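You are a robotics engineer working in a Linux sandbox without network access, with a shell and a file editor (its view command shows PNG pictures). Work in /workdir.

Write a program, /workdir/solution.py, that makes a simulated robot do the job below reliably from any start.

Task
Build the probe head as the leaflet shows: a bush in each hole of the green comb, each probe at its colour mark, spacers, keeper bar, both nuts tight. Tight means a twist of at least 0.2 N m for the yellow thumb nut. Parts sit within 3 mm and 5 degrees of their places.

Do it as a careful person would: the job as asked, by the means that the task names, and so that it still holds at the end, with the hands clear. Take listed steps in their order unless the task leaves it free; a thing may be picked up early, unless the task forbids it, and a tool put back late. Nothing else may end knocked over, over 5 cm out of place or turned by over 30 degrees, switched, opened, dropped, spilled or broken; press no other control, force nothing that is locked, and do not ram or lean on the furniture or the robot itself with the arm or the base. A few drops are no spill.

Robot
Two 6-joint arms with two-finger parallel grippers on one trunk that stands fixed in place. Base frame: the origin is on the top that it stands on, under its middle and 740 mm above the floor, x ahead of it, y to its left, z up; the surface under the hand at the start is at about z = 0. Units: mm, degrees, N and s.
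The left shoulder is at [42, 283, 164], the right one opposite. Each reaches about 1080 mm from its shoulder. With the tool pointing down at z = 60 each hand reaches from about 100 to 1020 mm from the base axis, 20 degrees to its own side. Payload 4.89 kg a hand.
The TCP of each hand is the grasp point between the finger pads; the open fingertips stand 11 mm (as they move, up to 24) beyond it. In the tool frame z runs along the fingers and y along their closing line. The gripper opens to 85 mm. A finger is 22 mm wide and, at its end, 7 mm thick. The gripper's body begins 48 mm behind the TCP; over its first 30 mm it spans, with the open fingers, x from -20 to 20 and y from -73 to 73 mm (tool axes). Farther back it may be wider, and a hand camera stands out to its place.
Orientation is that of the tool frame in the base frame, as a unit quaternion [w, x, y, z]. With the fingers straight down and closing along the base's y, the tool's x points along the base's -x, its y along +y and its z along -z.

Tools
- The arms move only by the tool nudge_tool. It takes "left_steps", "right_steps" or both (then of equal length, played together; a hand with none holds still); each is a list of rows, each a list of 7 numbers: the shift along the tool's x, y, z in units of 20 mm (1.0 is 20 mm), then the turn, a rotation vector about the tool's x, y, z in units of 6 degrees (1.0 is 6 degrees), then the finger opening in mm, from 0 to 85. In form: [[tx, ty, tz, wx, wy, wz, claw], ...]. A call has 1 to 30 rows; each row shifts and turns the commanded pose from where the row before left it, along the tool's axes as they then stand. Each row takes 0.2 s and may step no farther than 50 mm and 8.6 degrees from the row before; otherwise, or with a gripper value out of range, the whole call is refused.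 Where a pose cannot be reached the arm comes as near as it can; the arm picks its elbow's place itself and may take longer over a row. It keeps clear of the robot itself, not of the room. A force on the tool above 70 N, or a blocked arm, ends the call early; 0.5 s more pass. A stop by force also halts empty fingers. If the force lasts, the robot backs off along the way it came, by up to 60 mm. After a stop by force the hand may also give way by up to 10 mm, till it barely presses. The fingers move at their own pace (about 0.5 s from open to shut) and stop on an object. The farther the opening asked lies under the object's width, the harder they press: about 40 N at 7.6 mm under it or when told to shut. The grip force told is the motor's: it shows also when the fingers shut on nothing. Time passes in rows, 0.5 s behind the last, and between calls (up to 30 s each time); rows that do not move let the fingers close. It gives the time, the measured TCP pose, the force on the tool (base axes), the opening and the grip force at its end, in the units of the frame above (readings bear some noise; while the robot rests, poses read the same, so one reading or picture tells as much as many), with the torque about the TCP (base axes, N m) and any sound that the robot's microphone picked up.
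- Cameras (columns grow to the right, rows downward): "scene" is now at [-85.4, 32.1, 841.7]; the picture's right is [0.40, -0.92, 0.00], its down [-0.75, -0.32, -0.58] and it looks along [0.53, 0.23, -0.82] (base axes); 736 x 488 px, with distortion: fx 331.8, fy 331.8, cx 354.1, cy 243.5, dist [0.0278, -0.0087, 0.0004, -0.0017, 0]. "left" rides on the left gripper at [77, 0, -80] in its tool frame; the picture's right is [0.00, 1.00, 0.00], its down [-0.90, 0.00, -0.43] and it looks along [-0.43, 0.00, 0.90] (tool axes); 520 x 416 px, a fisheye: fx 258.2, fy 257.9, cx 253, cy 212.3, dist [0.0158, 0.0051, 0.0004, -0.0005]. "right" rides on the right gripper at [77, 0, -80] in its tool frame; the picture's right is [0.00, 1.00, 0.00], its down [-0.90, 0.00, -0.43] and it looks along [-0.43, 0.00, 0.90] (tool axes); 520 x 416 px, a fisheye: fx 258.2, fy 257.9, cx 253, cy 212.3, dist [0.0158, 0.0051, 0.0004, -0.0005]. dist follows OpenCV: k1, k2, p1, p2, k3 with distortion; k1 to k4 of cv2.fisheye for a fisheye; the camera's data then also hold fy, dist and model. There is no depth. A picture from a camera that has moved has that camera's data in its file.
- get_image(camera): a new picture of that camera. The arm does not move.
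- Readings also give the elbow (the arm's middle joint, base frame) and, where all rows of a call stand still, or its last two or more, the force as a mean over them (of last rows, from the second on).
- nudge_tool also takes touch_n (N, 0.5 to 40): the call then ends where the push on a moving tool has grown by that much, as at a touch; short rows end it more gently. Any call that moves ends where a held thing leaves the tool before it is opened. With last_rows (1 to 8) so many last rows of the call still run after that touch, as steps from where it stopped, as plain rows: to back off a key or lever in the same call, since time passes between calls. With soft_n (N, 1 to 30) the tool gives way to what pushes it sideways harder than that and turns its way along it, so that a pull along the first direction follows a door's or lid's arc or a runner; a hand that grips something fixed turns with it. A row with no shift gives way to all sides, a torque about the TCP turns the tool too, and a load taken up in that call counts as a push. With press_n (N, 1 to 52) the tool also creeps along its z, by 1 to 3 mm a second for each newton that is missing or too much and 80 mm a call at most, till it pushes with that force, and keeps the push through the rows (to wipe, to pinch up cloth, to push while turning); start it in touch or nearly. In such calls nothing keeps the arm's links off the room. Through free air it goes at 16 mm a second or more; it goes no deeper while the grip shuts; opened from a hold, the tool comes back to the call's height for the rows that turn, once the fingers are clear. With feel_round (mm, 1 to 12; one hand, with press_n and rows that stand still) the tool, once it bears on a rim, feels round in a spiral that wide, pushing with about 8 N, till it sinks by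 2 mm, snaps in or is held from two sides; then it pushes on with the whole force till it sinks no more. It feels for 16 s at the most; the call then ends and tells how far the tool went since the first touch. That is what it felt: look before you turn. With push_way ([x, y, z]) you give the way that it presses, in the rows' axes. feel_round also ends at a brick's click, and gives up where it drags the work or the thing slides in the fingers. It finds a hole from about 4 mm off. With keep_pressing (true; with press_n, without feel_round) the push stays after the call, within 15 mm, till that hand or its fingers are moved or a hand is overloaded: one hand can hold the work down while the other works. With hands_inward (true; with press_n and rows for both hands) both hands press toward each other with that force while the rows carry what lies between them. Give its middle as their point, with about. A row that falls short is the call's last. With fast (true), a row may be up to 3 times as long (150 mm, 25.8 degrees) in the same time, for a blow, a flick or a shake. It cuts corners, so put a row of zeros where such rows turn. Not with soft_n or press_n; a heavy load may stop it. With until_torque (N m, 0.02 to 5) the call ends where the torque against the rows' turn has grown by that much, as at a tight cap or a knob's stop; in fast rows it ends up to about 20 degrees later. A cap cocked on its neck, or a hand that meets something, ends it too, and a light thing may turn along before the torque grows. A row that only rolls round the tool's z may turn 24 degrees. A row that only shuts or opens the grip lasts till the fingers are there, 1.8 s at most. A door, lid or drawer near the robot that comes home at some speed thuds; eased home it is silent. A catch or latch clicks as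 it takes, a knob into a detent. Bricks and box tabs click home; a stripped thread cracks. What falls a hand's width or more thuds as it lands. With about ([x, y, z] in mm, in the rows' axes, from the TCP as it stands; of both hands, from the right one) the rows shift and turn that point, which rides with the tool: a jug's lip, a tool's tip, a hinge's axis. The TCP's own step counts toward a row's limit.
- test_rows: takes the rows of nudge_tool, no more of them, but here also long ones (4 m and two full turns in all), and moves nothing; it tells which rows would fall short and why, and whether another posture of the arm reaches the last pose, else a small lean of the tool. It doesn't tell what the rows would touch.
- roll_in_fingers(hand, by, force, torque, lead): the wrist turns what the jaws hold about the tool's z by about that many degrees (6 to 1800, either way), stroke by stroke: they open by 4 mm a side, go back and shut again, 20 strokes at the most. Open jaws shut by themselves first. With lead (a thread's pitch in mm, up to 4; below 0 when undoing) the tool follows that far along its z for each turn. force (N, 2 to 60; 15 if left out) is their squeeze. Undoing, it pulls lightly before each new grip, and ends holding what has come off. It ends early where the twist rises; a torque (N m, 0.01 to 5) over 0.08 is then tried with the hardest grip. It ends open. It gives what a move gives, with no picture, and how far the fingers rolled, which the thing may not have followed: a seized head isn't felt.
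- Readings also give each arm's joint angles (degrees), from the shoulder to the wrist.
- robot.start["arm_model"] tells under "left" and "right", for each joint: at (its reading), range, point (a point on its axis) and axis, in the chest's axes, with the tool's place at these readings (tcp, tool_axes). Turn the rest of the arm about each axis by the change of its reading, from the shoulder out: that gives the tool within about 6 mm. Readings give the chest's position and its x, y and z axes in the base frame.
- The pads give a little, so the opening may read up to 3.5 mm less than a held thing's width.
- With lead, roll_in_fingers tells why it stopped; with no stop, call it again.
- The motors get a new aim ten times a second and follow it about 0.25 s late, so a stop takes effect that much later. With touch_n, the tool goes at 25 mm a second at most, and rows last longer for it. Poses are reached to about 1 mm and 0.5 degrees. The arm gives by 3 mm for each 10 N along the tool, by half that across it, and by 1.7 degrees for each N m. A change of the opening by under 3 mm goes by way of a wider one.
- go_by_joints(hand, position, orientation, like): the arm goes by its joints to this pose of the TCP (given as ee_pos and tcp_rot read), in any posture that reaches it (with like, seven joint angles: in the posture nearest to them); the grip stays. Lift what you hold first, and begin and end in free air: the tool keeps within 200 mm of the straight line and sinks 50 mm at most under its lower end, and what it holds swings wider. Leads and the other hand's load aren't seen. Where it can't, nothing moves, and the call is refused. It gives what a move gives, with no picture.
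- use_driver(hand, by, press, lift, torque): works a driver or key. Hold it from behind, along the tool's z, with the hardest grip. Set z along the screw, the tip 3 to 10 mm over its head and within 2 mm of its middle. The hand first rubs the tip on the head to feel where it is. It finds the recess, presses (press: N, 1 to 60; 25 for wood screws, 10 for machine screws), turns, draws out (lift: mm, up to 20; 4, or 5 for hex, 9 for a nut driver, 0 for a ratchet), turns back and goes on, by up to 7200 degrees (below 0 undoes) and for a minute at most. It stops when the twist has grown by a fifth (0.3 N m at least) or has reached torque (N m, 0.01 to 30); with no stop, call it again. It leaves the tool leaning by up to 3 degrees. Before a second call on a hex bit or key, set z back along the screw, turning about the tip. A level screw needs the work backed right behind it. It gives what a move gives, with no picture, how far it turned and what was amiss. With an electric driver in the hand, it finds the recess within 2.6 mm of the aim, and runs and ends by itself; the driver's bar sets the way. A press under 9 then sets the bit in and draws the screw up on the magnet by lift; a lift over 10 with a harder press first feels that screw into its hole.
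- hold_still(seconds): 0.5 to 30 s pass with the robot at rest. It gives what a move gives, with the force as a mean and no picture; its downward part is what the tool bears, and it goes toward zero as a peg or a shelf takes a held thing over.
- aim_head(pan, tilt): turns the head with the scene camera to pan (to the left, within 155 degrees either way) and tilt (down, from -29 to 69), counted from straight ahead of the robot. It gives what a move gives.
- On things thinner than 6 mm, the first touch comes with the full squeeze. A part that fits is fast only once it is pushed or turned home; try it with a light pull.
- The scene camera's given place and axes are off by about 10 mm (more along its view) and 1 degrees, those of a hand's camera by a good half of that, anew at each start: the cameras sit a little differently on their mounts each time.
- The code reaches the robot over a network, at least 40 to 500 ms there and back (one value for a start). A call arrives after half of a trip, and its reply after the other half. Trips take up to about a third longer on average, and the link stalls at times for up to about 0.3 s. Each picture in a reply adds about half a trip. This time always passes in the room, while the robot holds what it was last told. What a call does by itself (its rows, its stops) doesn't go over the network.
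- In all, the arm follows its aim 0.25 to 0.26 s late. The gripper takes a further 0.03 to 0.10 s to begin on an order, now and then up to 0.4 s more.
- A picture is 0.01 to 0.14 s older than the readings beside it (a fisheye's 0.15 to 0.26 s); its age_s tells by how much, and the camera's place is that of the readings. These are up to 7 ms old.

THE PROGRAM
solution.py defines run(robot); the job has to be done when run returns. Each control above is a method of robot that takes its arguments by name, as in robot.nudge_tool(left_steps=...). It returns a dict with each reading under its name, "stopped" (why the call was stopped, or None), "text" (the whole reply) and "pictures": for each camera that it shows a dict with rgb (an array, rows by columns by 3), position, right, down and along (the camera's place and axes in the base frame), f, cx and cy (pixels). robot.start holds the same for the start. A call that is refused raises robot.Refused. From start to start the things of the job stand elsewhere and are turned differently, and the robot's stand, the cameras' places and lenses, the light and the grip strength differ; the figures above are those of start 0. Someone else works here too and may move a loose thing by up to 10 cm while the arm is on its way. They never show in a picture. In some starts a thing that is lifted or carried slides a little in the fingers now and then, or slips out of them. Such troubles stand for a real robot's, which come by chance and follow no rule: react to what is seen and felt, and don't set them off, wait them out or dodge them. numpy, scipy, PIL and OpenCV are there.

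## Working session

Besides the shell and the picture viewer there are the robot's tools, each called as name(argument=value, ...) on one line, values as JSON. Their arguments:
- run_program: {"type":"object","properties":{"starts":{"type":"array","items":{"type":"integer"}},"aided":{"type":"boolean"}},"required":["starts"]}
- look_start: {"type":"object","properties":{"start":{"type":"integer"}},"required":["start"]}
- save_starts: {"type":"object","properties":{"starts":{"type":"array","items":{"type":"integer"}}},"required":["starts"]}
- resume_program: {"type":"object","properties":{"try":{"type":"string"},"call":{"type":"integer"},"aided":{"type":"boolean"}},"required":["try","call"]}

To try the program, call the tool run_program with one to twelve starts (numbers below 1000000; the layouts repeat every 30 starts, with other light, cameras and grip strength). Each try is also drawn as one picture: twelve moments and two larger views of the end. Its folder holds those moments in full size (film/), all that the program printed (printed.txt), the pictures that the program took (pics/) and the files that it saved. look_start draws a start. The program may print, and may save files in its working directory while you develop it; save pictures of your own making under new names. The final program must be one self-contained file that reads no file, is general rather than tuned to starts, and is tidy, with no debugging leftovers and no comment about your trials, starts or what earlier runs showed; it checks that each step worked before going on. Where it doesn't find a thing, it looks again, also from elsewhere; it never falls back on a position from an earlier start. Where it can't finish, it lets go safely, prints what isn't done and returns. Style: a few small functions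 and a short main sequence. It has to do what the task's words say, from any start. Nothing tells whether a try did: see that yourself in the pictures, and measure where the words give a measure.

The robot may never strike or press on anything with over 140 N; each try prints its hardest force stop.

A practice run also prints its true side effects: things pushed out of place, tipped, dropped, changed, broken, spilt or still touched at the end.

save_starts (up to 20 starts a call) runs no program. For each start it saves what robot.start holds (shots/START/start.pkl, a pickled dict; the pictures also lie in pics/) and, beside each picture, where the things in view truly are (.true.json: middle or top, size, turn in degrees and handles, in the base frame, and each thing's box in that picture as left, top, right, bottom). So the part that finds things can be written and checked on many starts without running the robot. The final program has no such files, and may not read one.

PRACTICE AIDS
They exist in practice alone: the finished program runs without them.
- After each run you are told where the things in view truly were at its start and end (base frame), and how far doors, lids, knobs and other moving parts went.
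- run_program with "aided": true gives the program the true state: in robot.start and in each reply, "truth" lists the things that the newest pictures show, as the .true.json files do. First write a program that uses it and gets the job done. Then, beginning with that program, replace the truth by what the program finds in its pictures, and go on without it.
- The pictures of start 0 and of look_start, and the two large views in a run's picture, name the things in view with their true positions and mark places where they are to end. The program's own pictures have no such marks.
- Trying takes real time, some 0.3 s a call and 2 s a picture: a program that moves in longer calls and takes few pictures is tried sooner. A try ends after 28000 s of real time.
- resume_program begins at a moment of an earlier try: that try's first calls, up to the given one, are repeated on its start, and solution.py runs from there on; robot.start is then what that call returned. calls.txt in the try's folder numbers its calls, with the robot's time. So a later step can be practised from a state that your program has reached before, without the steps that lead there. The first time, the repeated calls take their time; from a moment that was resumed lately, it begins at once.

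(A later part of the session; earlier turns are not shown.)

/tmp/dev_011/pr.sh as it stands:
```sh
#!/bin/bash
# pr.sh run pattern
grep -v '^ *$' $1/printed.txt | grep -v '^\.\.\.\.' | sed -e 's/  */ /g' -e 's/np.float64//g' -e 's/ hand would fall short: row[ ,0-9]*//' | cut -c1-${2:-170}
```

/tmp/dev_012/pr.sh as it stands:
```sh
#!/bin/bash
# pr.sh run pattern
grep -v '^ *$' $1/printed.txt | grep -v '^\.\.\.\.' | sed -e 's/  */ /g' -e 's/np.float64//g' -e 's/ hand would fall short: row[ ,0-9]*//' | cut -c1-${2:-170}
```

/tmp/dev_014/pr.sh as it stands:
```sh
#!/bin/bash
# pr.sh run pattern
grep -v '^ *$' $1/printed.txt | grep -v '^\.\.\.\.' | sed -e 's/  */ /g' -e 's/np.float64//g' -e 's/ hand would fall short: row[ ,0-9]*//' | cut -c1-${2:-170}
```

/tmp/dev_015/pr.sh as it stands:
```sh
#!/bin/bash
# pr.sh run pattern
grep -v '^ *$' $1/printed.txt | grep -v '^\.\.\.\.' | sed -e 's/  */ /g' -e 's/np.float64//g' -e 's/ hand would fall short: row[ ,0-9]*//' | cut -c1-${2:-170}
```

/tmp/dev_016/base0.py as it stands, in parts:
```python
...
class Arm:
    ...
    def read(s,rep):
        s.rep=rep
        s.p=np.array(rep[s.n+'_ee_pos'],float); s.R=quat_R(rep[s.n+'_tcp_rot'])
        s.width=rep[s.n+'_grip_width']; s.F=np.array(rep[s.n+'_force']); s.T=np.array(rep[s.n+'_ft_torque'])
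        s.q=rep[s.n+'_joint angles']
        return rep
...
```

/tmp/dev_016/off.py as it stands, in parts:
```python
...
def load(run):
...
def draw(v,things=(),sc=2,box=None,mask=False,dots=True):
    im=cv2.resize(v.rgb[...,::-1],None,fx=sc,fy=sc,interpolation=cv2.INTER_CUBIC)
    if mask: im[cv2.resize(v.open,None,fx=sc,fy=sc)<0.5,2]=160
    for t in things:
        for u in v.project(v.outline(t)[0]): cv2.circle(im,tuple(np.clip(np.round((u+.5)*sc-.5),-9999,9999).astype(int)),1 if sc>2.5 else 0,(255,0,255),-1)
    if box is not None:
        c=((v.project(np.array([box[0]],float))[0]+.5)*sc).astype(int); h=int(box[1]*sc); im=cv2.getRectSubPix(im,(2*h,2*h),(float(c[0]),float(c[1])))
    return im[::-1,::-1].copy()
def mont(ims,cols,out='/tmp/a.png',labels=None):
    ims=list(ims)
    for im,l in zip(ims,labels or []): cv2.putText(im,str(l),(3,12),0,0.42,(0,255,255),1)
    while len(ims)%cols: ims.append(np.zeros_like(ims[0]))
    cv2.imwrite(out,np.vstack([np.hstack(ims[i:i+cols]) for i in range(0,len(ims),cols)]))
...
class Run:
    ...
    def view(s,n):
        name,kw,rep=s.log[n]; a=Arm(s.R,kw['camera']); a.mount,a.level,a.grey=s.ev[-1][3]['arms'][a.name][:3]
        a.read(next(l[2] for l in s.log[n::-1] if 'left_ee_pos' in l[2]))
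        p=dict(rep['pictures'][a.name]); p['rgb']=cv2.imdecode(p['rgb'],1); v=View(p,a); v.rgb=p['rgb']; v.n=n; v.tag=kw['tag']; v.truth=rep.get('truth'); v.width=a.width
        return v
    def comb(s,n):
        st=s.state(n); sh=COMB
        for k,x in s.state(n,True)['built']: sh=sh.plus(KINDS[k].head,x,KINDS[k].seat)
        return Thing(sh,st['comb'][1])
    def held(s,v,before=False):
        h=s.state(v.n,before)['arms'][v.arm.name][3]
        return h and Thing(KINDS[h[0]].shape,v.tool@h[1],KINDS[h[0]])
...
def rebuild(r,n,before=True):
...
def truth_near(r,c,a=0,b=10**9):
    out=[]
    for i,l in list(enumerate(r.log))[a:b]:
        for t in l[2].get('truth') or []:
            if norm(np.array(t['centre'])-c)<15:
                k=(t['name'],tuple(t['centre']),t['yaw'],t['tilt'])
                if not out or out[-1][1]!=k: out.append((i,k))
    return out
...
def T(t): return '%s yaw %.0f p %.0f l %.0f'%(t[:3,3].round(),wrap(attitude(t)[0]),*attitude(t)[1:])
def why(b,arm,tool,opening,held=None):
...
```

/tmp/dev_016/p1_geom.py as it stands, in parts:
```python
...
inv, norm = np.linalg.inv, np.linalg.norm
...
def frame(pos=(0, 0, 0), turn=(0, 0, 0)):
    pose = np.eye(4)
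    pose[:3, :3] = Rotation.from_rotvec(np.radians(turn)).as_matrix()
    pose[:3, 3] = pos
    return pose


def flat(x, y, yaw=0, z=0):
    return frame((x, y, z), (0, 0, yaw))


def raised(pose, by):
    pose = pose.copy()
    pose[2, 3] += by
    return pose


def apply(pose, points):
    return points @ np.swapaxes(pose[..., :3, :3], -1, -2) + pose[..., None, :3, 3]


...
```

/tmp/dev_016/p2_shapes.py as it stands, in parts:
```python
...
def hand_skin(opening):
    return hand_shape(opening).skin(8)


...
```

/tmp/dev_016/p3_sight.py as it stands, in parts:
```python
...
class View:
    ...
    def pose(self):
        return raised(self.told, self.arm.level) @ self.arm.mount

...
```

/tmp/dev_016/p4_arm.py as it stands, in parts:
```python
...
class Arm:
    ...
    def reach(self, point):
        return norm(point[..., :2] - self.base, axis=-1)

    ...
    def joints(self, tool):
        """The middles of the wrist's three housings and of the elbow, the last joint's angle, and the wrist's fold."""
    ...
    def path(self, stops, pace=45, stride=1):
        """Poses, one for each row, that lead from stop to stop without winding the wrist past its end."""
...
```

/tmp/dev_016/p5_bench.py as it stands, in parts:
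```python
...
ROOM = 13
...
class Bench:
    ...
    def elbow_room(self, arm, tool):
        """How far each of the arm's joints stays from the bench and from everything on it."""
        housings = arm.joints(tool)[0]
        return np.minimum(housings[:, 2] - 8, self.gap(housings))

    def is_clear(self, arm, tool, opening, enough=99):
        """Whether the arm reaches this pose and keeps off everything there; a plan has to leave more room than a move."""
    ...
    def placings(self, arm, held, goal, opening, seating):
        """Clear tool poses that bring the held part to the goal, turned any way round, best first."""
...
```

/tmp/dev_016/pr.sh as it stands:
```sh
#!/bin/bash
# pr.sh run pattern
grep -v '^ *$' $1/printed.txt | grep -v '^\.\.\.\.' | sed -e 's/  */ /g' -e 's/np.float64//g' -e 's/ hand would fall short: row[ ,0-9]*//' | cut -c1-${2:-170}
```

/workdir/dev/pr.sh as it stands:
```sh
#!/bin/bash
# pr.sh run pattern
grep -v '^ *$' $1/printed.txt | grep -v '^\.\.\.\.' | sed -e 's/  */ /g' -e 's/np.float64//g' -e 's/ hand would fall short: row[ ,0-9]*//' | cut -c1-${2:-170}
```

```bash
cd /workdir; dev/pr.sh runs/016_start71 220 | grep -v "test \[" | tail -90 | head -70
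```

```text
#123 206s look_closely d [ 0.8 -0.5 0.2] s0.80 
#126 210s look_closely d [-0.1 -0. 0.5] s0.85 
#129 214s pick ('held [ 1.1 -0. 54.3] r [0. 0.2 0. ] s0.00', 23.6) 
#132 220s look_at_held held [ 0.1 0. 54.2] r [-0. 0.2 0. ] s0.59 
#134 225s look_at_held held [ 0.1 -0.1 54.1] r [-0. 0.2 0. ] s0.57 
#135 226s aim ('[253.5 151.4 115.5] yaw -13 p 0.6 l -0.1', '[271. 146.5 -0. ] t0 s0.60') 
 #137 231s ['insert'] nudge z 82.6 [-0.6 0.5 0.5] stopped in row 7 (left hand): TOUCH
#140 234s inspect bush [253.6 150.2 28.7] t0 s0.80 
#140 234s add =========== bush 18
#140 234s examine 
#142 234s pick ('left', 'bush [360.9 567. 10.6] t0 s0.77', '[360.9 567. 64.6] yaw 51 p 0.0 l 0.0')
#145 239s look_closely d [ 0.7 -0.7 0.1] s0.79 
#148 242s look_closely d [-0.1 -0.1 0.1] s0.86 
#151 247s pick ('held [ 0.3 -0. 54.5] r [ 0. -0.3 0. ] s0.00', 23.6) 
#154 253s look_at_held held [-0.7 -0. 54.1] r [ 0. -0.3 0. ] s0.58 
#156 258s look_at_held held [-0.7 -0.1 54. ] r [-0. -0.3 -0. ] s0.56 
#158 259s look_at_held held [-0.7 -0.1 54. ] r [-0. -0.3 -0. ] s0.54 
#159 261s aim ('[287.7 143.9 116.2] yaw -12 p -0.2 l 0.1', '[270.7 146.5 -0. ] t0 s0.62') 
 #161 265s ['insert'] nudge z 82.8 [-0.3 0. -0.6] stopped in row 7 (left hand): TOUCH
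#164 268s inspect bush [288.4 143.3 28.8] t0 s0.80 
#164 268s add =========== bush 54
#164 268s examine 
#166 268s pick ('left', 'bush [343.3 410.6 8.6] t0 s0.65', '[343.3 410.6 62.6] yaw 76 p 0.0 l 0.0')
#169 273s look_closely d [ 1.1 -0.7 0.2] s0.66 
#171 276s look_closely d [-0.2 -0. 0.5] s0.65 
#174 281s pick ('held [ 0.7 0. 54.1] r [0. 0.1 0. ] s0.00', 22.1) 
#177 285s look_at_held held [ 0.7 0.3 53.7] r [ 0. 0.1 -0. ] s0.37 
#179 290s look_at_held held [ 0.7 0.4 53.5] r [ 0. 0.1 -0. ] s0.41 
#181 292s look_at_held held [-3.7 0.1 54.5] r [-0. -5.9 -0. ] s0.50 
#184 294s look_at_held held [-3.7 0.3 54.5] r [-0. -5.9 -0. ] s0.46 
#186 299s look_at_held held [-3.7 0.2 54.5] r [-0. -5.9 -0. ] s0.45 
#188 300s look_at_held held [-3.7 0.2 54.4] r [-0. -5.9 -0. ] s0.46 
#189 302s aim ('[325.1 135.6 116. ] yaw -12 p -6.1 l 0.3', '[270.5 146.5 -0. ] t0 s0.58') 
 #191 306s ['insert'] nudge z 83.1 [-0.2 -0.7 0.5] stopped in row 7 (left hand): TOUCH
#194 309s inspect bush [323.7 135.1 29. ] t0 s0.76 
#194 309s add =========== bush 90
#198 314s look_closely d [ 0.4 -0. 0. ] s0.47 
#198 314s examine ('bush [404.5 389.4 7.7] t82 s0.56', 'bush [404.9 389.4 7.7] t82 s0.47') 
#200 314s pick ('left', 'bush [404.9 389.4 7.7] t82 s0.47', '[414.7 350.9 31.7] yaw 104 p 30.0 l 0.0')
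#203 321s look_closely d [-0.1 -0.5 0.1] s0.56 
#205 324s look_closely d [ 0. 0.1 -0. ] s0.56 
#208 328s pick ('held [-22.4 -0. 40.1] r [ 0. -52. 0.] s0.00', 21.8) 
#212 339s look_at_held held [-23.5 -0.1 35.2] r [ 0. -52. 0.] s0.55 
#214 345s look_at_held held [-24.2 -0.1 34.4] r [ 0. -52. 0.] s0.70 
#215 346s aim ('[346.1 126.9 101.2] yaw -177 p -52.4 l -0.2', '[270.1 146.7 -0. ] t0 s0.48') 
 #216 348s ['insert'] nudge z 98.1 [-0.2 0.3 0.5] stopped in row 4 (left hand): TOUCH
 #217 353s ['insert'] nudge z 83.0 [ 1.9 -1.3 1.1] the left tool went since the first touch: [-2.4, -0.5, -15.0] | stopped in row 5 (left hand): it sank and bears again, or is held from two sides; the commanded pose is n
 #218 354s ['insert'] nudge z 82.7 [ 3.7 -0.8 -0.8] stopped in row 2 (left hand): TOUCH
Trying again: the bush did not go in.
Trying again: the left hand finds no clear way.
#219 356s put_down (37, array([410., 240., 0.]), (1.0))
Trying again: the left hand finds no clear way.
#219 356s put_down (37, array([410., 240., 0.]), (1.0))
Trying again: the left hand finds no clear way.
#219 356s put_down (37, array([410., 240., 0.]), (1.0))
Trying again: the left hand finds no clear way.
#219 356s put_down (37, array([410., 240., 0.]), (1.0))
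Trying again: the left hand finds no clear way.
#219 356s put_down (37, array([410., 240., 0.]), (1.0))
Trying again: the left hand finds no clear way.
#219 356s put_down (37, array([410., 240., 0.]), (1.0))
Trying again: the left hand finds no clear way.
#219 356s put_down (37, array([410., 240., 0.]), (1.0))
Trying again: the left hand finds no clear way.
#219 356s put_down (37, array([410., 240., 0.]), (1.0))
Trying again: the left hand finds no clear way.
#219 356s put_down (37, array([410., 240., 0.]), (1.0))
Trying again: the left hand finds no clear way.
#219 356s put_down (37, array([410., 240., 0.]), (1.0))
Trying again: the left hand finds no clear way.
```

```bash
cd /workdir; export OMP_NUM_THREADS=1; cat > /tmp/u1.py <<'E'
exec(open('/workdir/dev/off.py').read())
r=Run('016_start71')
for n in range(214,221): 
    l=r.log[n]; print(n,l[0],l[1].get('tag'),l[2].get('left_ee_pos'),l[2].get('left_grip_width'), str(l[1].get('left_steps'))[:200])
job=rebuild(r,219); a=job.left; b=job.bench
print(T(a.pose),a.foot,a.held.pose)
print(b.elbow_room(a,a.pose))
for lift in (0,5,10,20,30,50,80,100):
    t=raised(a.pose,lift); print(lift,b.elbow_room(a,t),why(b,a,t,a.width,a.held),a.joints(t)[0].round().tolist())
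print(truth_near(r,np.array([358,128,47.])))
ims=[draw(r.view(n),[r.held(r.view(n))],1.5) for n in r.pics if 202<=n<=219 and r.held(r.view(n))]
ims=[draw(r.view(n),[x for x in [r.held(r.view(n))] if x],1.2) for n in r.pics if 202<=n<=219]
mont(ims,2,labels=[n for n in r.pics if 202<=n<=219])
E
rm -f /tmp/a.png; python /tmp/u1.py
```

```text
214 get_image add/insert/aim/look_at_held None None None
215 nudge_tool add/insert/aim [346.1, 126.9, 100.6] 21.8 [[0.019786430761931227, 0.028844854194434787, 0.006101626431869534, 0.07657432434611716, 0.036674027728753784, -0.04263990703479701, 0.0], [0, 0, 0, 0, 0, 0, 0]]
216 nudge_tool add/insert [345.2, 128.1, 98.1] 21.8 [[-0.05449383613351415, 0.00026763887716825253, 0.042017100926078396, -2.6002535540078234e-15, -3.417230575468514e-15, 1.887083211719499e-15, 0.0], [-0.054493836133508465, 0.000267638877167542, 0.0420
217 nudge_tool add/insert [342.5, 127.5, 83.0] 21.8 [[0, 0, 0, 0, 0, 0, 0], [0, 0, 0, 0, 0, 0, 0], [0, 0, 0, 0, 0, 0, 0], [0, 0, 0, 0, 0, 0, 0], [0, 0, 0, 0, 0, 0, 0]]
218 nudge_tool add/insert [342.6, 127.5, 82.7] 21.8 [[-0.14745747371707124, 0.0010775944827777551, 0.11581289116726054, 2.5783555741997988e-15, 2.9894030478850358e-15, -2.028628992998123e-15, 0.0], [-0.14745747371707124, 0.0010775944827784655, 0.115812
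219 nudge_tool add/insert [342.1, 128.5, 105.1] 21.8 [[0.45187251514853416, -0.003333731094589609, -0.35685657435177376, -3.898694476696753e-16, -9.855856016978244e-16, 3.336997121175915e-16, 0.0], [0.45187251514853416, -0.003333731094589609, -0.3568565
220 nudge_tool  [342.5, 127.8, 86.4] 21.8 [[-0.15192421455585076, 0.0007458520884597419, 0.11823412195060001, -4.474123165662313e-15, 1.2739887731510935e-15, 3.5378128680490023e-15, 0.0], [-0.15192421455585645, 0.0007458520884604525, 0.118234
[342. 128. 106.] yaw -178 p -52 l -0 65.4540453072993 [[ -0.62   0.     0.79 -24.19]
 [  0.     1.    -0.    -0.1 ]
 [ -0.79  -0.    -0.62  34.44]
 [  0.     0.     0.     1.  ]]
[132.07  67.7   97.98 331.13]
0 [132.07  67.7   97.98 331.13] [] [[151.0, 122.0, 254.0], [79.0, 201.0, 165.0], [193.0, 264.0, 190.0], [139.0, 333.0, 572.0]]
5 [132.07  71.76  97.98 334.54] [] [[151.0, 122.0, 259.0], [79.0, 201.0, 170.0], [193.0, 264.0, 195.0], [133.0, 340.0, 575.0]]
10 [132.07  76.76 102.35 338.15] [] [[151.0, 122.0, 264.0], [79.0, 201.0, 175.0], [193.0, 264.0, 200.0], [126.0, 348.0, 578.0]]
20 [132.07  86.76 112.35 345.9 ] [] [[151.0, 122.0, 274.0], [79.0, 201.0, 185.0], [193.0, 264.0, 210.0], [113.0, 362.0, 582.0]]
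30 [132.07  96.76 122.35 354.26] [] [[151.0, 122.0, 284.0], [79.0, 201.0, 195.0], [193.0, 264.0, 220.0], [101.0, 375.0, 585.0]]
50 [144.32 116.76 142.35 372.17] [] [[151.0, 122.0, 304.0], [79.0, 201.0, 215.0], [193.0, 264.0, 240.0], [76.0, 402.0, 588.0]]
80 [174.32 146.76 172.35 399.97] [] [[151.0, 122.0, 334.0], [79.0, 201.0, 245.0], [193.0, 264.0, 270.0], [44.0, 438.0, 588.0]]
100 [177.43 153.86 192.35 417.8 ] [] [[151.0, 122.0, 354.0], [79.0, 201.0, 265.0], [193.0, 264.0, 290.0], [24.0, 459.0, 586.0]]
[(217, ('insulating bush', (358.0, 128.0, 59.0), -156.0, 6)), (221, ('insulating bush', (359.0, 128.0, 47.0), -163.0, 0))]
```

```bash
cd /workdir; export OMP_NUM_THREADS=1; cat > /tmp/u1.py <<'E'
exec(open('/workdir/dev/off.py').read())
r=Run('016_start71')
job=rebuild(r,219); a=job.left; b=job.bench
print(T(a.pose))
pl=list(b.placings(a,a.held,b.comb.pose@flat(90,0,0,28),a.width+ROOM,True))
print([T(t) for t in pl])
for lift in (185,60,35,0):
  for radii in ((0,999),(440,440)):
    leg=a.leg(a.pose,pl[0],lift,radii)
    print(lift,radii,[T(t) for t in leg])
    for t in a.path(leg[:-1]): print('    ',T(t),why(b,a,t,a.width,a.held),b.is_clear(a,t,a.width), norm(a.joints(t)[0][2]-(*a.base,164)).round())
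E
python /tmp/u1.py | head -70
```

```text
[342. 128. 106.] yaw -178 p -52 l -0
[]Traceback (most recent call last):
  File "/tmp/u1.py", line 9, in <module>
    leg=a.leg(a.pose,pl[0],lift,radii)
                     ~~^^^
IndexError: list index out of range
```

View /tmp/a.png

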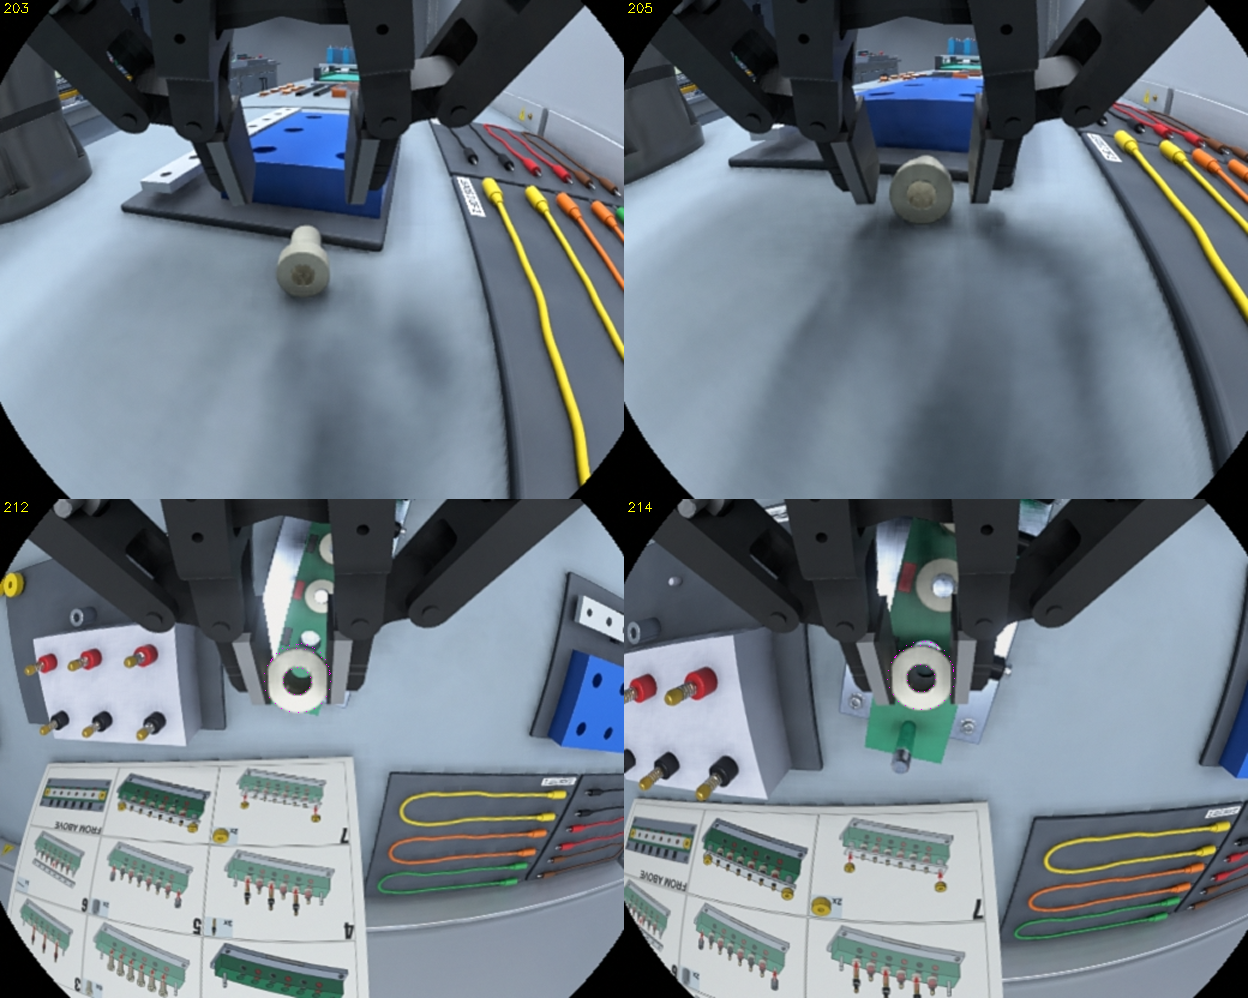

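```bash
cd /workdir; export OMP_NUM_THREADS=1; cat > /tmp/u1.py <<'E'
exec(open('/workdir/dev/off.py').read())
r=Run('016_start71')
job=rebuild(r,219); a=job.left; b=job.bench
print(T(a.pose))
held=a.held
for goal in (b.comb.pose@flat(90,0,0,28), flat(410,240)):
    pivot, tool = frame((goal @ (0, 0, held.kind.length / 2, 1))[:3]), goal @ inv(held.pose)
    print(T(tool),goal[2, 3] + held.kind.shank + 2 - apply(tool, hand_skin(35))[:, 2].min())
    for turn in range(0,360,15):
        t=pivot @ flat(0, 0, turn) @ inv(pivot) @ tool
        print(turn,T(t),why(b,a,raised(t,5),35),b.is_clear(a,raised(t,5),35),a.joints(t)[1:],a.reach(a.joints(t)[0][0]).round())
    pl=list(b.placings(a,held,goal,30,False)); print(len(pl))
    for t in pl[:2]:
        leg=a.leg(a.pose,t,185,(0,999))
        for t in a.path(leg[:-1]): print('    ',T(t),why(b,a,t,a.width,a.held),b.is_clear(a,t,a.width), norm(a.joints(t)[0][2]-(*a.base,164)).round())
E
python /tmp/u1.py | cut -c1-200| head -90
```

```text
[342. 128. 106.] yaw -178 p -52 l -0
[370. 125.  68.] yaw -12 p -52 l 0 13.18186645284895
0 [370. 125.  68.] yaw -12 p -52 l 0 [('hand', 'comb', [362.0, 145.0, 52.0]), ('housing', 'prack', 0)] False (np.float64(5.446208241894833), np.float64(-6.937778429716514)) 599.0
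15 [370. 128.  68.] yaw 3 p -52 l 0 [('hand', 'comb', [357.0, 145.0, 52.0]), ('housing', 'prack', 0)] False (np.float64(11.727384934689375), np.float64(-14.605694156613707)) 575.0
30 [370. 131.  68.] yaw 18 p -52 l 0 [('hand', 'comb', [363.0, 111.0, 52.0]), ('housing', 'prack', 0)] False (np.float64(18.482067397206837), np.float64(-22.118045504493857)) 543.0
45 [368. 134.  68.] yaw 33 p -52 l 0 [('hand', 'comb', [370.0, 109.0, 52.0]), ('housing', 'prack', 0)] False (np.float64(26.08097701407725), np.float64(-29.40771988249297)) 503.0
60 [366. 137.  68.] yaw 48 p -52 l 0 [('hand', 'comb', [377.0, 110.0, 52.0])] False (np.float64(35.04265500686146), np.float64(-36.358428583744235)) 458.0
75 [364. 138.  68.] yaw 63 p -52 l 0 [('hand', 'comb', [381.0, 116.0, 52.0])] False (np.float64(46.139884623062144), np.float64(-42.750676453826955)) 407.0
90 [361. 139.  68.] yaw 78 p -52 l 0 [('hand', 'comb', [383.0, 122.0, 52.0])] False (np.float64(60.522179949872495), np.float64(-48.140322290612694)) 354.0
105 [357. 140.  68.] yaw 93 p -52 l 0 [('hand', 'comb', [326.0, 137.0, 60.0]), 'effort'] False (np.float64(79.64436666046664), np.float64(-51.58885482132654)) 302.0
120 [354. 139.  68.] yaw 108 p -52 l 0 [('hand', 'comb', [325.0, 128.0, 60.0]), 'effort'] False (np.float64(104.21991487310468), np.float64(-51.178257513807246)) 256.0
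135 [351. 138.  68.] yaw 123 p -52 l 0 [('hand', 'comb', [376.0, 139.0, 52.0]), 'effort'] False (np.float64(131.7790579454514), np.float64(-43.71319306934447)) 224.0
150 [349. 136.  68.] yaw 138 p -52 l 0 [('hand', 'comb', [370.0, 140.0, 52.0]), 'effort'] False (np.float64(157.12062331106145), np.float64(-26.49429493754009)) 215.0
165 [347. 133.  68.] yaw 153 p -52 l 0 [('hand', 'comb', [366.0, 143.0, 52.0]), 'effort'] False (np.float64(177.98285278315387), np.float64(-2.5838280786664884)) 231.0
180 [346. 130.  68.] yaw 168 p -52 l 0 [('hand', 'comb', [362.0, 144.0, 52.0]), ('housing', 'comb', 1)] False (np.float64(-163.3720967904919), np.float64(20.14654800047064)) 268.0
195 [346. 127.  68.] yaw -177 p -52 l 0 [('hand', 'comb', [357.0, 145.0, 52.0]), ('housing', 'comb', 1)] False (np.float64(-143.64195292091057), np.float64(37.236509084024355)) 317.0
210 [346. 124.  68.] yaw -162 p -52 l 0 [('hand', 'comb', [353.0, 144.0, 52.0])] False (np.float64(-120.71333475436795), np.float64(47.78418084987053)) 369.0
225 [348. 121.  68.] yaw -147 p -52 l 0 [('hand', 'comb', [346.0, 145.0, 52.0]), 'effort'] False (np.float64(-95.5384810302754), np.float64(51.91598656927378)) 422.0
240 [350. 118.  68.] yaw -132 p -52 l 0 [('hand', 'comb', [327.0, 140.0, 60.0]), 'effort'] False (np.float64(-72.2994455292201), np.float64(50.69102161085608)) 471.0
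255 [352. 116.  68.] yaw -117 p -52 l 0 [('hand', 'comb', [325.0, 132.0, 60.0])] False (np.float64(-53.88961944899777), np.float64(46.0063259407736)) 515.0
270 [355. 115.  68.] yaw -102 p -52 l 0 [('hand', 'comb', [333.0, 133.0, 52.0])] False (np.float64(-40.03344325398008), np.float64(39.51134453494765)) 553.0
285 [359. 115.  68.] yaw -87 p -52 l 0 [('hand', 'comb', [333.0, 126.0, 52.0])] False (np.float64(-29.37640528418129), np.float64(32.16623013605567)) 583.0
300 [362. 116.  68.] yaw -72 p -52 l 0 [('hand', 'comb', [334.0, 120.0, 52.0])] False (np.float64(-20.769197147546667), np.float64(24.44778023285833)) 605.0
315 [365. 117.  68.] yaw -57 p -52 l 0 [('hand', 'comb', [340.0, 116.0, 52.0])] False (np.float64(-13.433808108836775), np.float64(16.58626102984988)) 617.0
330 [367. 119.  68.] yaw -42 p -52 l 0 [('hand', 'comb', [346.0, 114.0, 52.0]), ('housing', 'prack', 0)] False (np.float64(-6.852236470016478), np.float64(8.696681438921917)) 621.0
345 [369. 122.  68.] yaw -27 p -52 l 0 [('hand', 'comb', [350.0, 112.0, 52.0]), ('housing', 'prack', 0)] False (np.float64(-0.6565820686149003), np.float64(0.8417025416047672)) 615.0
0
[422. 240.  40.] yaw -0 p -52 l -0 13.181866383956631
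0 [422. 240.  40.] yaw -0 p -52 l -0 [('hand', 'prack', [578.0, 204.0, 148.0]), ('housing', 'prack', 0)] False (np.float64(2.893392284951159), np.float64(-3.7027787022626537)) 582.0
15 [422. 243.  40.] yaw 15 p -52 l -0 [] True (np.float64(8.910004743914357), np.float64(-11.231130830071665)) 561.0
30 [421. 246.  40.] yaw 30 p -52 l -0 [] True (np.float64(15.230227238521435), np.float64(-18.613339253684284)) 532.0
45 [419. 249.  40.] yaw 45 p -52 l -0 [] True (np.float64(22.14910252053852), np.float64(-25.797358097331106)) 495.0
60 [416. 251.  40.] yaw 60 p -52 l -0 [] True (np.float64(30.052303532425753), np.float64(-32.70233244286294)) 451.0
75 [413. 252.  40.] yaw 75 p -52 l -0 [] True (np.float64(39.48965328130761), np.float64(-39.19088846184971)) 403.0
90 [410. 252.  40.] yaw 90 p -52 l -0 [] True (np.float64(51.2858196350917), np.float64(-45.010441243438315)) 351.0
105 [407. 252.  40.] yaw 105 p -52 l -0 [] True (np.float64(66.67441800722841), np.float64(-49.654954691614414)) 298.0
120 [404. 251.  40.] yaw 120 p -52 l -0 ['effort'] False (np.float64(87.25943739953527), np.float64(-52.01427699644843)) 248.0
135 [401. 249.  40.] yaw 135 p -52 l -0 ['effort'] False (np.float64(113.92277339479223), np.float64(-49.52602320295387)) 210.0
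150 [399. 246.  40.] yaw 150 p -52 l -0 ['effort'] False (np.float64(143.4872988036804), np.float64(-37.33748413415488)) 191.0
165 [398. 243.  40.] yaw 165 p -52 l -0 ['effort'] False (np.float64(169.0542358244364), np.float64(-13.681854838106819)) 200.0
180 [398. 240.  40.] yaw 180 p -52 l -0 ['effort'] False (np.float64(-170.2647755723336), np.float64(12.231944074605106)) 232.0
195 [398. 237.  40.] yaw -165 p -52 l -0 [('housing', 'comb', 1)] False (np.float64(-150.32699293922218), np.float64(32.40271528806906)) 279.0
210 [399. 234.  40.] yaw -150 p -52 l -0 [('housing', 'comb', 1)] False (np.float64(-127.92328628358295), np.float64(45.32295770992703)) 331.0
225 [401. 231.  40.] yaw -135 p -52 l -0 [('hand', 'comb', [323.0, 144.0, 65.0]), 'effort'] False (np.float64(-102.80807984348085), np.float64(51.343888507159946)) 384.0
240 [404. 229.  40.] yaw -120 p -52 l -0 [('hand', 'comb', [331.0, 142.0, 61.0]), 'effort'] False (np.float64(-78.55760834027653), np.float64(51.48693593812633)) 434.0
255 [407. 228.  40.] yaw -105 p -52 l -0 [('hand', 'comb', [395.0, 120.0, 85.0])] False (np.float64(-58.7885931394765), np.float64(47.635434269540276)) 480.0
270 [410. 228.  40.] yaw -90 p -52 l -0 [('hand', 'comb', [394.0, 120.0, 85.0])] False (np.float64(-43.86611642606959), np.float64(41.619173314809665)) 519.0
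285 [413. 228.  40.] yaw -75 p -52 l -0 [] True (np.float64(-32.5137970451451), np.float64(34.57125848756125)) 551.0
300 [416. 229.  40.] yaw -60 p -52 l -0 [('housing', 'prack', 0)] False (np.float64(-23.48671783569333), np.float64(27.06475550480434)) 575.0
315 [419. 231.  40.] yaw -45 p -52 l -0 [('hand', 'prack', [527.0, 152.0, 77.0]), ('housing', 'prack', 0)] False (np.float64(-15.920852102983831), np.float64(19.375875904197088)) 590.0
330 [421. 234.  40.] yaw -30 p -52 l -0 [('hand', 'prack', [581.0, 165.0, 150.0]), ('housing', 'prack', 0)] False (np.float64(-9.247113937481585), np.float64(11.641132061276625)) 597.0
345 [422. 237.  40.] yaw -15 p -52 l -0 [('hand', 'prack', [584.0, 173.0, 150.0]), ('housing', 'prack', 0)] False (np.float64(-3.074204524796684), np.float64(3.933250721119412)) 594.0
8
     [342. 128. 185.] yaw -178 p -52 l -0 [] True 231.0
     [346. 132. 185.] yaw -171 p -52 l -0 [] True 250.0
     [350. 136. 185.] yaw -163 p -52 l -0 [] True 271.0
     [353. 140. 185.] yaw -156 p -52 l -0 [] True 293.0
     [357. 144. 185.] yaw -148 p -52 l -0 ['effort'] False 317.0
     [361. 148. 185.] yaw -141 p -52 l -0 ['effort'] False 343.0
     [364. 152. 185.] yaw -134 p -52 l -0 ['effort'] False 370.0
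     [367. 157. 185.] yaw -126 p -52 l -0 ['effort'] False 396.0
     [371. 161. 185.] yaw -119 p -52 l -0 [] True 422.0
     [374. 165. 185.] yaw -111 p -52 l -0 [] True 446.0
     [378. 169. 185.] yaw -104 p -52 l -0 [] True 468.0
     [381. 174. 185.] yaw -96 p -52 l -0 [] True 488.0
     [384. 178. 185.] yaw -89 p -52 l -0 [] True 506.0
     [387. 183. 185.] yaw -82 p -52 l -0 [] True 521.0
     [390. 187. 185.] yaw -74 p -52 l -0 [] True 535.0
     [393. 191. 185.] yaw -67 p -52 l -0 [] True 546.0
     [396. 196. 185.] yaw -59 p -52 l -0 [] True 556.0
     [399. 201. 185.] yaw -52 p -52 l -0 [] True 563.0
     [402. 205. 185.] yaw -44 p -52 l -0 [] True 568.0
     [404. 210. 185.] yaw -37 p -52 l -0 [] True 572.0
     [407. 215. 185.] yaw -30 p -52 l -0 [] True 573.0
     [410. 219. 185.] yaw -22 p -52 l -0 [('housing', 'prack', 0)] False 572.0
     [412. 224. 185.] yaw -15 p -52 l -0 [('housing', 'prack', 0)] False 570.0
     [415. 229. 185.] yaw -7 p -52 l -0 [('housing', 'prack', 0)] False 566.0
     [417. 234. 185.] yaw 0 p -52 l -0 [('housing', 'prack', 0)] False 560.0
     [420. 238. 185.] yaw 8 p -52 l -0 [('housing', 'prack', 0)] True 552.0
     [422. 243. 185.] yaw 15 p -52 l -0 [] True 542.0
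     [342. 128. 185.] yaw -178 p -52 l -0 [] True 231.0
     [346. 132. 185.] yaw -171 p -52 l -0 [] True 250.0
     [349. 136. 185.] yaw -163 p -52 l -0 [] True 271.0
     [352. 140. 185.] yaw -156 p -52 l -0 [] True 293.0
     [356. 144. 185.] yaw -148 p -52 l -0 ['effort'] False 318.0
     [359. 147. 185.] yaw -141 p -52 l -0 ['effort'] False 344.0
     [362. 151. 185.] yaw -134 p -52 l -0 ['effort'] False 371.0
     [366. 155. 185.] yaw -126 p -52 l -0 ['effort'] False 397.0
     [369. 159. 185.] yaw -119 p -52 l -0 [] True 423.0
     [372. 163. 185.] yaw -111 p -52 l -0 [] True 447.0
```

```bash
cd /workdir; dev/pr.sh runs/016_start66 200 | grep -v "test \[\|look_at_held\|look_closely" | head -90
```

```text
#21 30s overview ('left', '[135.4 131.7 0. ] t0 s0.71', -9, '[ 311.3 -175.5 0. ] t0 s0.59') (12 cpu)
#37 50s survey keT83_41(123,88) sp49(93,-92) (12 cpu)
#39 50s carry_comb ('[135.3 132.1 64. ] yaw -9 p 0.0 l 0.0', '[295.3 182.1 64. ] yaw 1 p 0.0 l 0.0')
 #45 72s ['carry_comb'] nudge z 78.9 [ -0.4 -0.4 -21.2] 
 #46 77s ['carry_comb'] nudge z 78.7 [ 0.6 -0.7 -21.6] 
 #47 78s ['carry_comb'] nudge z 69.8 [ -1.2 0.1 -21.5] stopped in row 6 (left hand): TOUCH
 #48 80s ['carry_comb'] nudge z 69.5 [ -3.3 -0.7 -12.1] 
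#52 86s carry_comb ('[293.6 182.8 0. ] t0 s0.42', 1) 
#52 86s add =========== bush -90
#71 101s survey ke84(198,454) bu75(268,415) bu75(268,355) bu73(268,475) bu67(387,325) bu64(374,512) bu60(368,372) (9 cpu)
#71 101s examine 
#73 101s pick ('left', 'bush [268.6 415.6 10.4] t0 s0.76', '[270.3 416.8 66.7] yaw 35 p -20.0 l 0.0')
#81 119s pick ('held [-17.7 -0. 54.1] r [ 0. -20.1 0. ] s0.00', 23.5) 
#94 137s aim ('[206.9 181.1 117.8] yaw 2 p -20.2 l 0.2', '[295.2 183.6 0. ] t0 s0.38') 
 #96 140s ['insert'] nudge z 98.9 [-1.1 0.1 1.1] stopped in row 4 (left hand): TOUCH
 #97 144s ['insert'] nudge z 86.4 [-0.4 0.6 0.8] the left tool went since the first touch: [-1.3, -0.4, -8.0] | stopped in row 5 (left hand): it sank and bears again, or is held from two sides; the co
 #98 145s ['insert'] nudge z 86.4 [0.3 0.4 0.7] stopped in row 2 (left hand): TOUCH
#101 148s inspect bush [204. 181. 29.3] t0 s0.79 
#101 148s add =========== bush -54
#101 148s examine 
#103 148s pick ('left', 'bush [268.5 355.3 10.3] t0 s0.76', '[271.4 355.6 65.9] yaw 5 p -10.0 l 0.0')
#111 157s pick ('held [-6.9 0. 55.4] r [ 0. -10. 0.] s0.00', 24.5) 
#117 167s aim ('[242.3 180.8 115.8] yaw 2 p -10.0 l 0.2', '[293.8 182.5 0. ] t0 s0.37') 
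 #119 171s ['insert'] nudge z 87.4 [ 0.5 -0.4 0.5] stopped in row 6 (left hand): TOUCH
#122 174s inspect bush [240.2 181.3 30.4] t0 s0.77 
#122 174s add =========== bush -18
#122 174s examine 
#124 174s pick ('left', 'bush [268.6 475.5 10.4] t0 s0.73', '[271. 477.2 65.9] yaw 35 p -10.0 l 0.0')
#132 184s pick ('held [-7.9 -0. 55.4] r [ 0. -10.1 0. ] s0.00', 23.6) 
#138 195s aim ('[277.4 182.1 117.9] yaw 2 p -10.1 l -0.1', '[293.7 182.9 0. ] t0 s0.35') 
 #140 199s ['insert'] nudge z 89.0 [ 0.6 -0.2 -0.9] stopped in row 6 (left hand): TOUCH
#143 201s inspect bush [276. 182.3 30.9] t0 s0.75 
#143 201s add =========== bush 18
#143 201s examine 
#145 201s pick ('left', 'bush [387.8 325.5 -0. ] t0 s0.68', '[387.8 325.5 54. ] yaw 8 p 0.0 l 0.0')
#153 211s pick ('held [ 0.2 0. 54. ] r [ 0. -0.3 0. ] s0.00', 23.6) 
 #157 219s ['aim'] nudge z 116.8 [ 0. -0.6 0.5] stopped in row 19 (left hand): TOUCH
#161 222s aim ('[310.8 182.7 115.8] yaw 2 p -0.1 l 0.0', '[292.9 182.6 0. ] t0 s0.33') 
 #163 226s ['insert'] nudge z 88.6 [-0.1 0.2 2.3] stopped in row 6 (left hand): TOUCH
#166 228s inspect bush [313.9 183.1 29.2] t0 s0.66 
#166 228s add =========== bush 54
#166 228s examine 
#168 228s pick ('left', 'bush [374.4 512.4 0.8] t0 s0.64', '[374.4 512.4 54.8] yaw 40 p 0.0 l 0.0')
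#177 242s pick ('held [-0.5 -0. 54.9] r [ 0. -0. 0.] s0.00', 24.0) 
 #181 251s ['aim'] nudge z 119.2 [-0.4 -0.2 0.9] stopped in row 18 (left hand): TOUCH
Trying again: something is in the way of the bush.
#200 273s aim ('[345.7 183.3 118.3] yaw 2 p 6.2 l -0.1', '[296.2 182.1 0. ] t0 s0.30') 
 #202 277s ['insert'] nudge z 90.7 [-0.4 0.8 1.3] stopped in row 6 (left hand): TOUCH
#205 280s inspect bush [355.3 182.4 27. ] t0 s0.38 
#205 280s add =========== bush 90
#205 280s examine 
#207 280s pick ('left', 'bush [368.5 372.5 0.4] t0 s0.60', '[368.5 372.5 54.4] yaw -1 p 0.0 l 0.0')
#216 291s pick ('held [-0.3 0. 54.4] r [ 0. -0. 0.] s0.00', 23.6) 
 #220 299s ['aim'] nudge z 119.9 [ 1.4 -0.9 3.1] stopped in row 19 (left hand): TOUCH
Trying again: something is in the way of the bush.
 #228 308s ['aim'] nudge z 119.8 [ 0.3 -1. 1. ] stopped in row 19 (left hand): TOUCH
Trying again: something is in the way of the bush.
#229 310s put_down (37, array([310., 60., 0.]), (1.0))
 #234 321s ['put_down'] nudge z 54.1 [-0.1 0.6 -0.2] stopped in row 7 (left hand): TOUCH
#244 336s inspect None 
#256 348s survey bu61(309,59) (18 cpu)
#256 348s examine 
#258 348s pick ('left', 'bush [309.6 59.5 0.4] t0 s0.62', '[309.6 59.5 54.4] yaw -44 p 0.0 l 0.0')
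#266 376s pick ('held [ 0.5 0. 54.7] r [0. 0.3 0. ] s0.00', 24.1) 
 #270 384s ['aim'] nudge z 120.2 [ 0.1 -0.2 1.4] stopped in row 19 (left hand): TOUCH
Trying again: something is in the way of the bush.
 #275 391s ['aim'] nudge z 120.2 [-0.4 0.1 0.7] stopped in row 18 (left hand): TOUCH
Trying again: something is in the way of the bush.
#276 392s put_down (37, array([310., 60., 0.]), (1.0))
 #281 403s ['put_down'] nudge z 54.9 [ 0.3 -0.6 0.7] stopped in row 5 (left hand): TOUCH
#291 418s inspect None 
#303 431s survey bu62(310,60) buT98_39(200,315) (18 cpu)
Not done: the right camera cannot make out the comb. Still to be fitted: bush, red probe, red probe, red probe, black probe, black probe, black probe, spacer, spacer, keeper bar, nut, nut.
#353 544s cpu 119
```

```bash
cd /workdir; export OMP_NUM_THREADS=1; cat > /tmp/u2.py <<'E'
import pickle,glob,numpy as np
np.set_printoptions(precision=0,suppress=True,linewidth=200)
for f in sorted(glob.glob('/workdir/runs/01[2-6]_*/events.pkl')):
    try: ev=pickle.load(open(f,'rb'))
    except Exception as e: continue
    st=ev[-1][3]; R=st['racks']; yaw=lambda p:np.degrees(np.arctan2(p[1,0],p[0,0]))
    out=f.split('/')[3]+' '
    if 'probe' in R and 'bush' in R: out+='probe %s y%.1f diff %s y%.1f'%(R['probe'][1][:2,3],yaw(R['probe'][1]),(R['bush'][1]-R['probe'][1])[:2,3],yaw(R['bush'][1]))
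    last=None
    for n,name,io,s in ev:
        if s['comb'] is None: continue
        p=s['comb'][1]
        if last is not None and np.linalg.norm((p-last)[:2,3])>12: out+=' | %s#%d %s->%s'%(name,n,last[:2,3],p[:2,3])
        last=p
    print(out)
E
python /tmp/u2.py
```

```text
012_start1 probe [ 346. -164.] y-0.4 diff [  1. 580.] y0.1
012_start10 probe [ 398. -165.] y-0.1 diff [ -1. 579.] y0.2
012_start11 probe [397. -66.] y0.0 diff [ -8. 572.] y-1.6 | carry_comb#53 [262. 187.]->[272. 146.]
012_start12 probe [ 398. -166.] y-0.1 diff [  1. 581.] y0.0 | carry_comb#54 [275. 176.]->[276. 158.]
012_start15 probe [398. -15.] y0.1 diff [ -3. 590.] y3.1
012_start19 probe [ 398. -115.] y-0.1 diff [ -0. 581.] y0.1
012_start2 probe [398. -66.] y-0.1 diff [  1. 580.] y0.1 | carry_comb#50 [307. 264.]->[326. 194.]
012_start5 probe [398. -65.] y0.1 diff [  1. 580.] y0.1
012_start6 probe [ 297. -165.] y-0.0 diff [  1. 579.] y0.1 | carry_comb#53 [134. 130.]->[222. 128.]
012_start9 probe [398. -65.] y-0.0 diff [  0. 579.] y-0.1 | carry_comb#50 [208. 220.]->[236. 187.]
013_start1 probe [ 346. -164.] y-0.3 diff [  1. 579.] y0.0
013_start10 probe [ 398. -165.] y-0.2 diff [ -1. 580.] y0.1
013_start13 probe [398. -65.] y0.0 diff [ -1. 581.] y-0.1
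013_start14 probe [398. -66.] y-0.1 diff [ -5. 570.] y-0.5
013_start15 probe [398. -15.] y0.2 diff [ -3. 591.] y3.1
013_start17 probe [398. -65.] y-0.0 diff [ -1. 580.] y0.0
013_start18 probe [ 398. -166.] y-0.0 diff [  1. 580.] y0.1
013_start3 probe [ 398. -115.] y-0.1 diff [ -1. 581.] y-0.0 | carry_comb#54 [288. 232.]->[320. 202.]
013_start4 probe [ 398. -165.] y-0.1 diff [ -1. 579.] y0.1 | carry_comb#50 [261. 197.]->[272. 159.]
013_start5 probe [398. -66.] y0.2 diff [  2. 580.] y0.1
013_start6 probe [ 297. -165.] y0.1 diff [  1. 579.] y0.1 | carry_comb#55 [134. 130.]->[222. 129.]
013_start8 probe [ 398. -115.] y0.2 diff [ -0. 580.] y0.1 | carry_comb#51 [221. 166.]->[241. 136.]
014_start1 probe [ 348. -165.] y-0.1 diff [ -1. 580.] y0.0
014_start30 probe [397. -66.] y0.2 diff [  1. 581.] y0.0 | carry_comb#53 [255. 215.]->[284. 214.]
014_start32 probe [398. -65.] y-0.1 diff [  1. 579.] y0.0 | carry_comb#52 [307. 264.]->[326. 193.]
014_start37 probe [ 398. -166.] y0.1 diff [  0. 582.] y0.1
014_start39 probe [398. -65.] y0.0 diff [ -0. 580.] y-0.0 | use#21 [210. 207.]->[209. 221.] | carry_comb#54 [208. 221.]->[238. 203.]
014_start41 probe [397. -65.] y-0.1 diff [ -9. 572.] y-1.5 | carry_comb#55 [260. 187.]->[271. 147.]
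014_start42 probe [ 397. -165.] y-0.2 diff [ -0. 580.] y-0.0 | carry_comb#61 [273. 176.]->[270. 154.]
014_start45 probe [398. -12.] y0.2 diff [ -4. 587.] y3.1
014_start46 probe [398. -15.] y-0.1 diff [ -0. 581.] y0.2 | use#21 [261. 266.]->[259. 253.] | carry_comb#51 [258. 252.]->[318. 193.]
014_start48 probe [ 397. -166.] y-0.0 diff [  1. 580.] y-0.0
014_start49 probe [ 398. -114.] y0.1 diff [  0. 579.] y0.2
014_start6 probe [ 297. -165.] y-0.1 diff [  1. 579.] y0.1 | carry_comb#55 [134. 131.]->[223. 129.]
015_start31 probe [ 348. -165.] y0.0 diff [ -0. 580.] y-0.1
015_start32 probe [398. -65.] y-0.1 diff [  1. 579.] y0.1 | carry_comb#51 [307. 263.]->[326. 193.]
015_start36 probe [ 297. -165.] y-0.0 diff [  1. 579.] y-0.0 | carry_comb#53 [135. 131.]->[223. 129.]
015_start38 probe [ 398. -115.] y0.0 diff [  0. 579.] y0.1 | carry_comb#52 [222. 165.]->[243. 135.]
015_start39 probe [398. -65.] y0.1 diff [  0. 581.] y0.1 | use#21 [211. 208.]->[209. 221.] | carry_comb#54 [208. 221.]->[239. 204.]
015_start40 probe [ 398. -165.] y-0.1 diff [ -0. 582.] y-0.0
015_start41 probe [397. -65.] y-0.0 diff [ -9. 571.] y-1.6 | carry_comb#54 [260. 187.]->[272. 147.]
015_start45 probe [398. -14.] y0.0 diff [ -5. 589.] y3.1
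015_start47 probe [398. -65.] y0.0 diff [ -0. 581.] y-0.1
015_start6 probe [ 298. -166.] y0.0 diff [  0. 580.] y0.1 | carry_comb#53 [134. 130.]->[222. 130.]
015_start69 probe [398. -65.] y-0.0 diff [  1. 580.] y0.2 | carry_comb#53 [209. 222.]->[238. 204.]
015_start75 probe [398. -16.] y-0.1 diff [ -4. 589.] y3.0
016_start36 probe [ 298. -166.] y-0.1 diff [ 21. 589.] y-6.8 | carry_comb#69 [135. 130.]->[226. 129.]
016_start39 probe [398. -65.] y0.1 diff [ -0. 581.] y0.2 | use#21 [210. 207.]->[209. 221.] | carry_comb#52 [208. 221.]->[238. 202.]
016_start66 probe [ 311. -175.] y0.5 diff [-13. 591.] y0.0 | use#21 [146. 122.]->[135. 132.] | carry_comb#52 [135. 132.]->[294. 183.]
016_start68 probe [ 398. -116.] y0.0 diff [ -0. 580.] y-0.0 | carry_comb#52 [221. 165.]->[243. 135.]
016_start69 probe [398. -65.] y0.0 diff [ -0. 581.] y0.0 | carry_comb#52 [208. 222.]->[237. 203.]
016_start70 probe [ 398. -165.] y-0.0 diff [  0. 581.] y0.0
016_start71 probe [398. -66.] y-0.1 diff [ -8. 572.] y-1.7 | carry_comb#54 [261. 187.]->[271. 147.]
016_start72 probe [ 398. -165.] y0.0 diff [ -1. 579.] y0.1 | carry_comb#55 [273. 176.]->[271. 156.]
016_start76 probe [398. -16.] y0.0 diff [ -0. 581.] y0.0 | carry_comb#51 [258. 252.]->[318. 193.]
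016_start77 probe [398. -65.] y0.0 diff [ -0. 579.] y0.1
016_start79 probe [ 397. -115.] y0.2 diff [  1. 579.] y0.2
```

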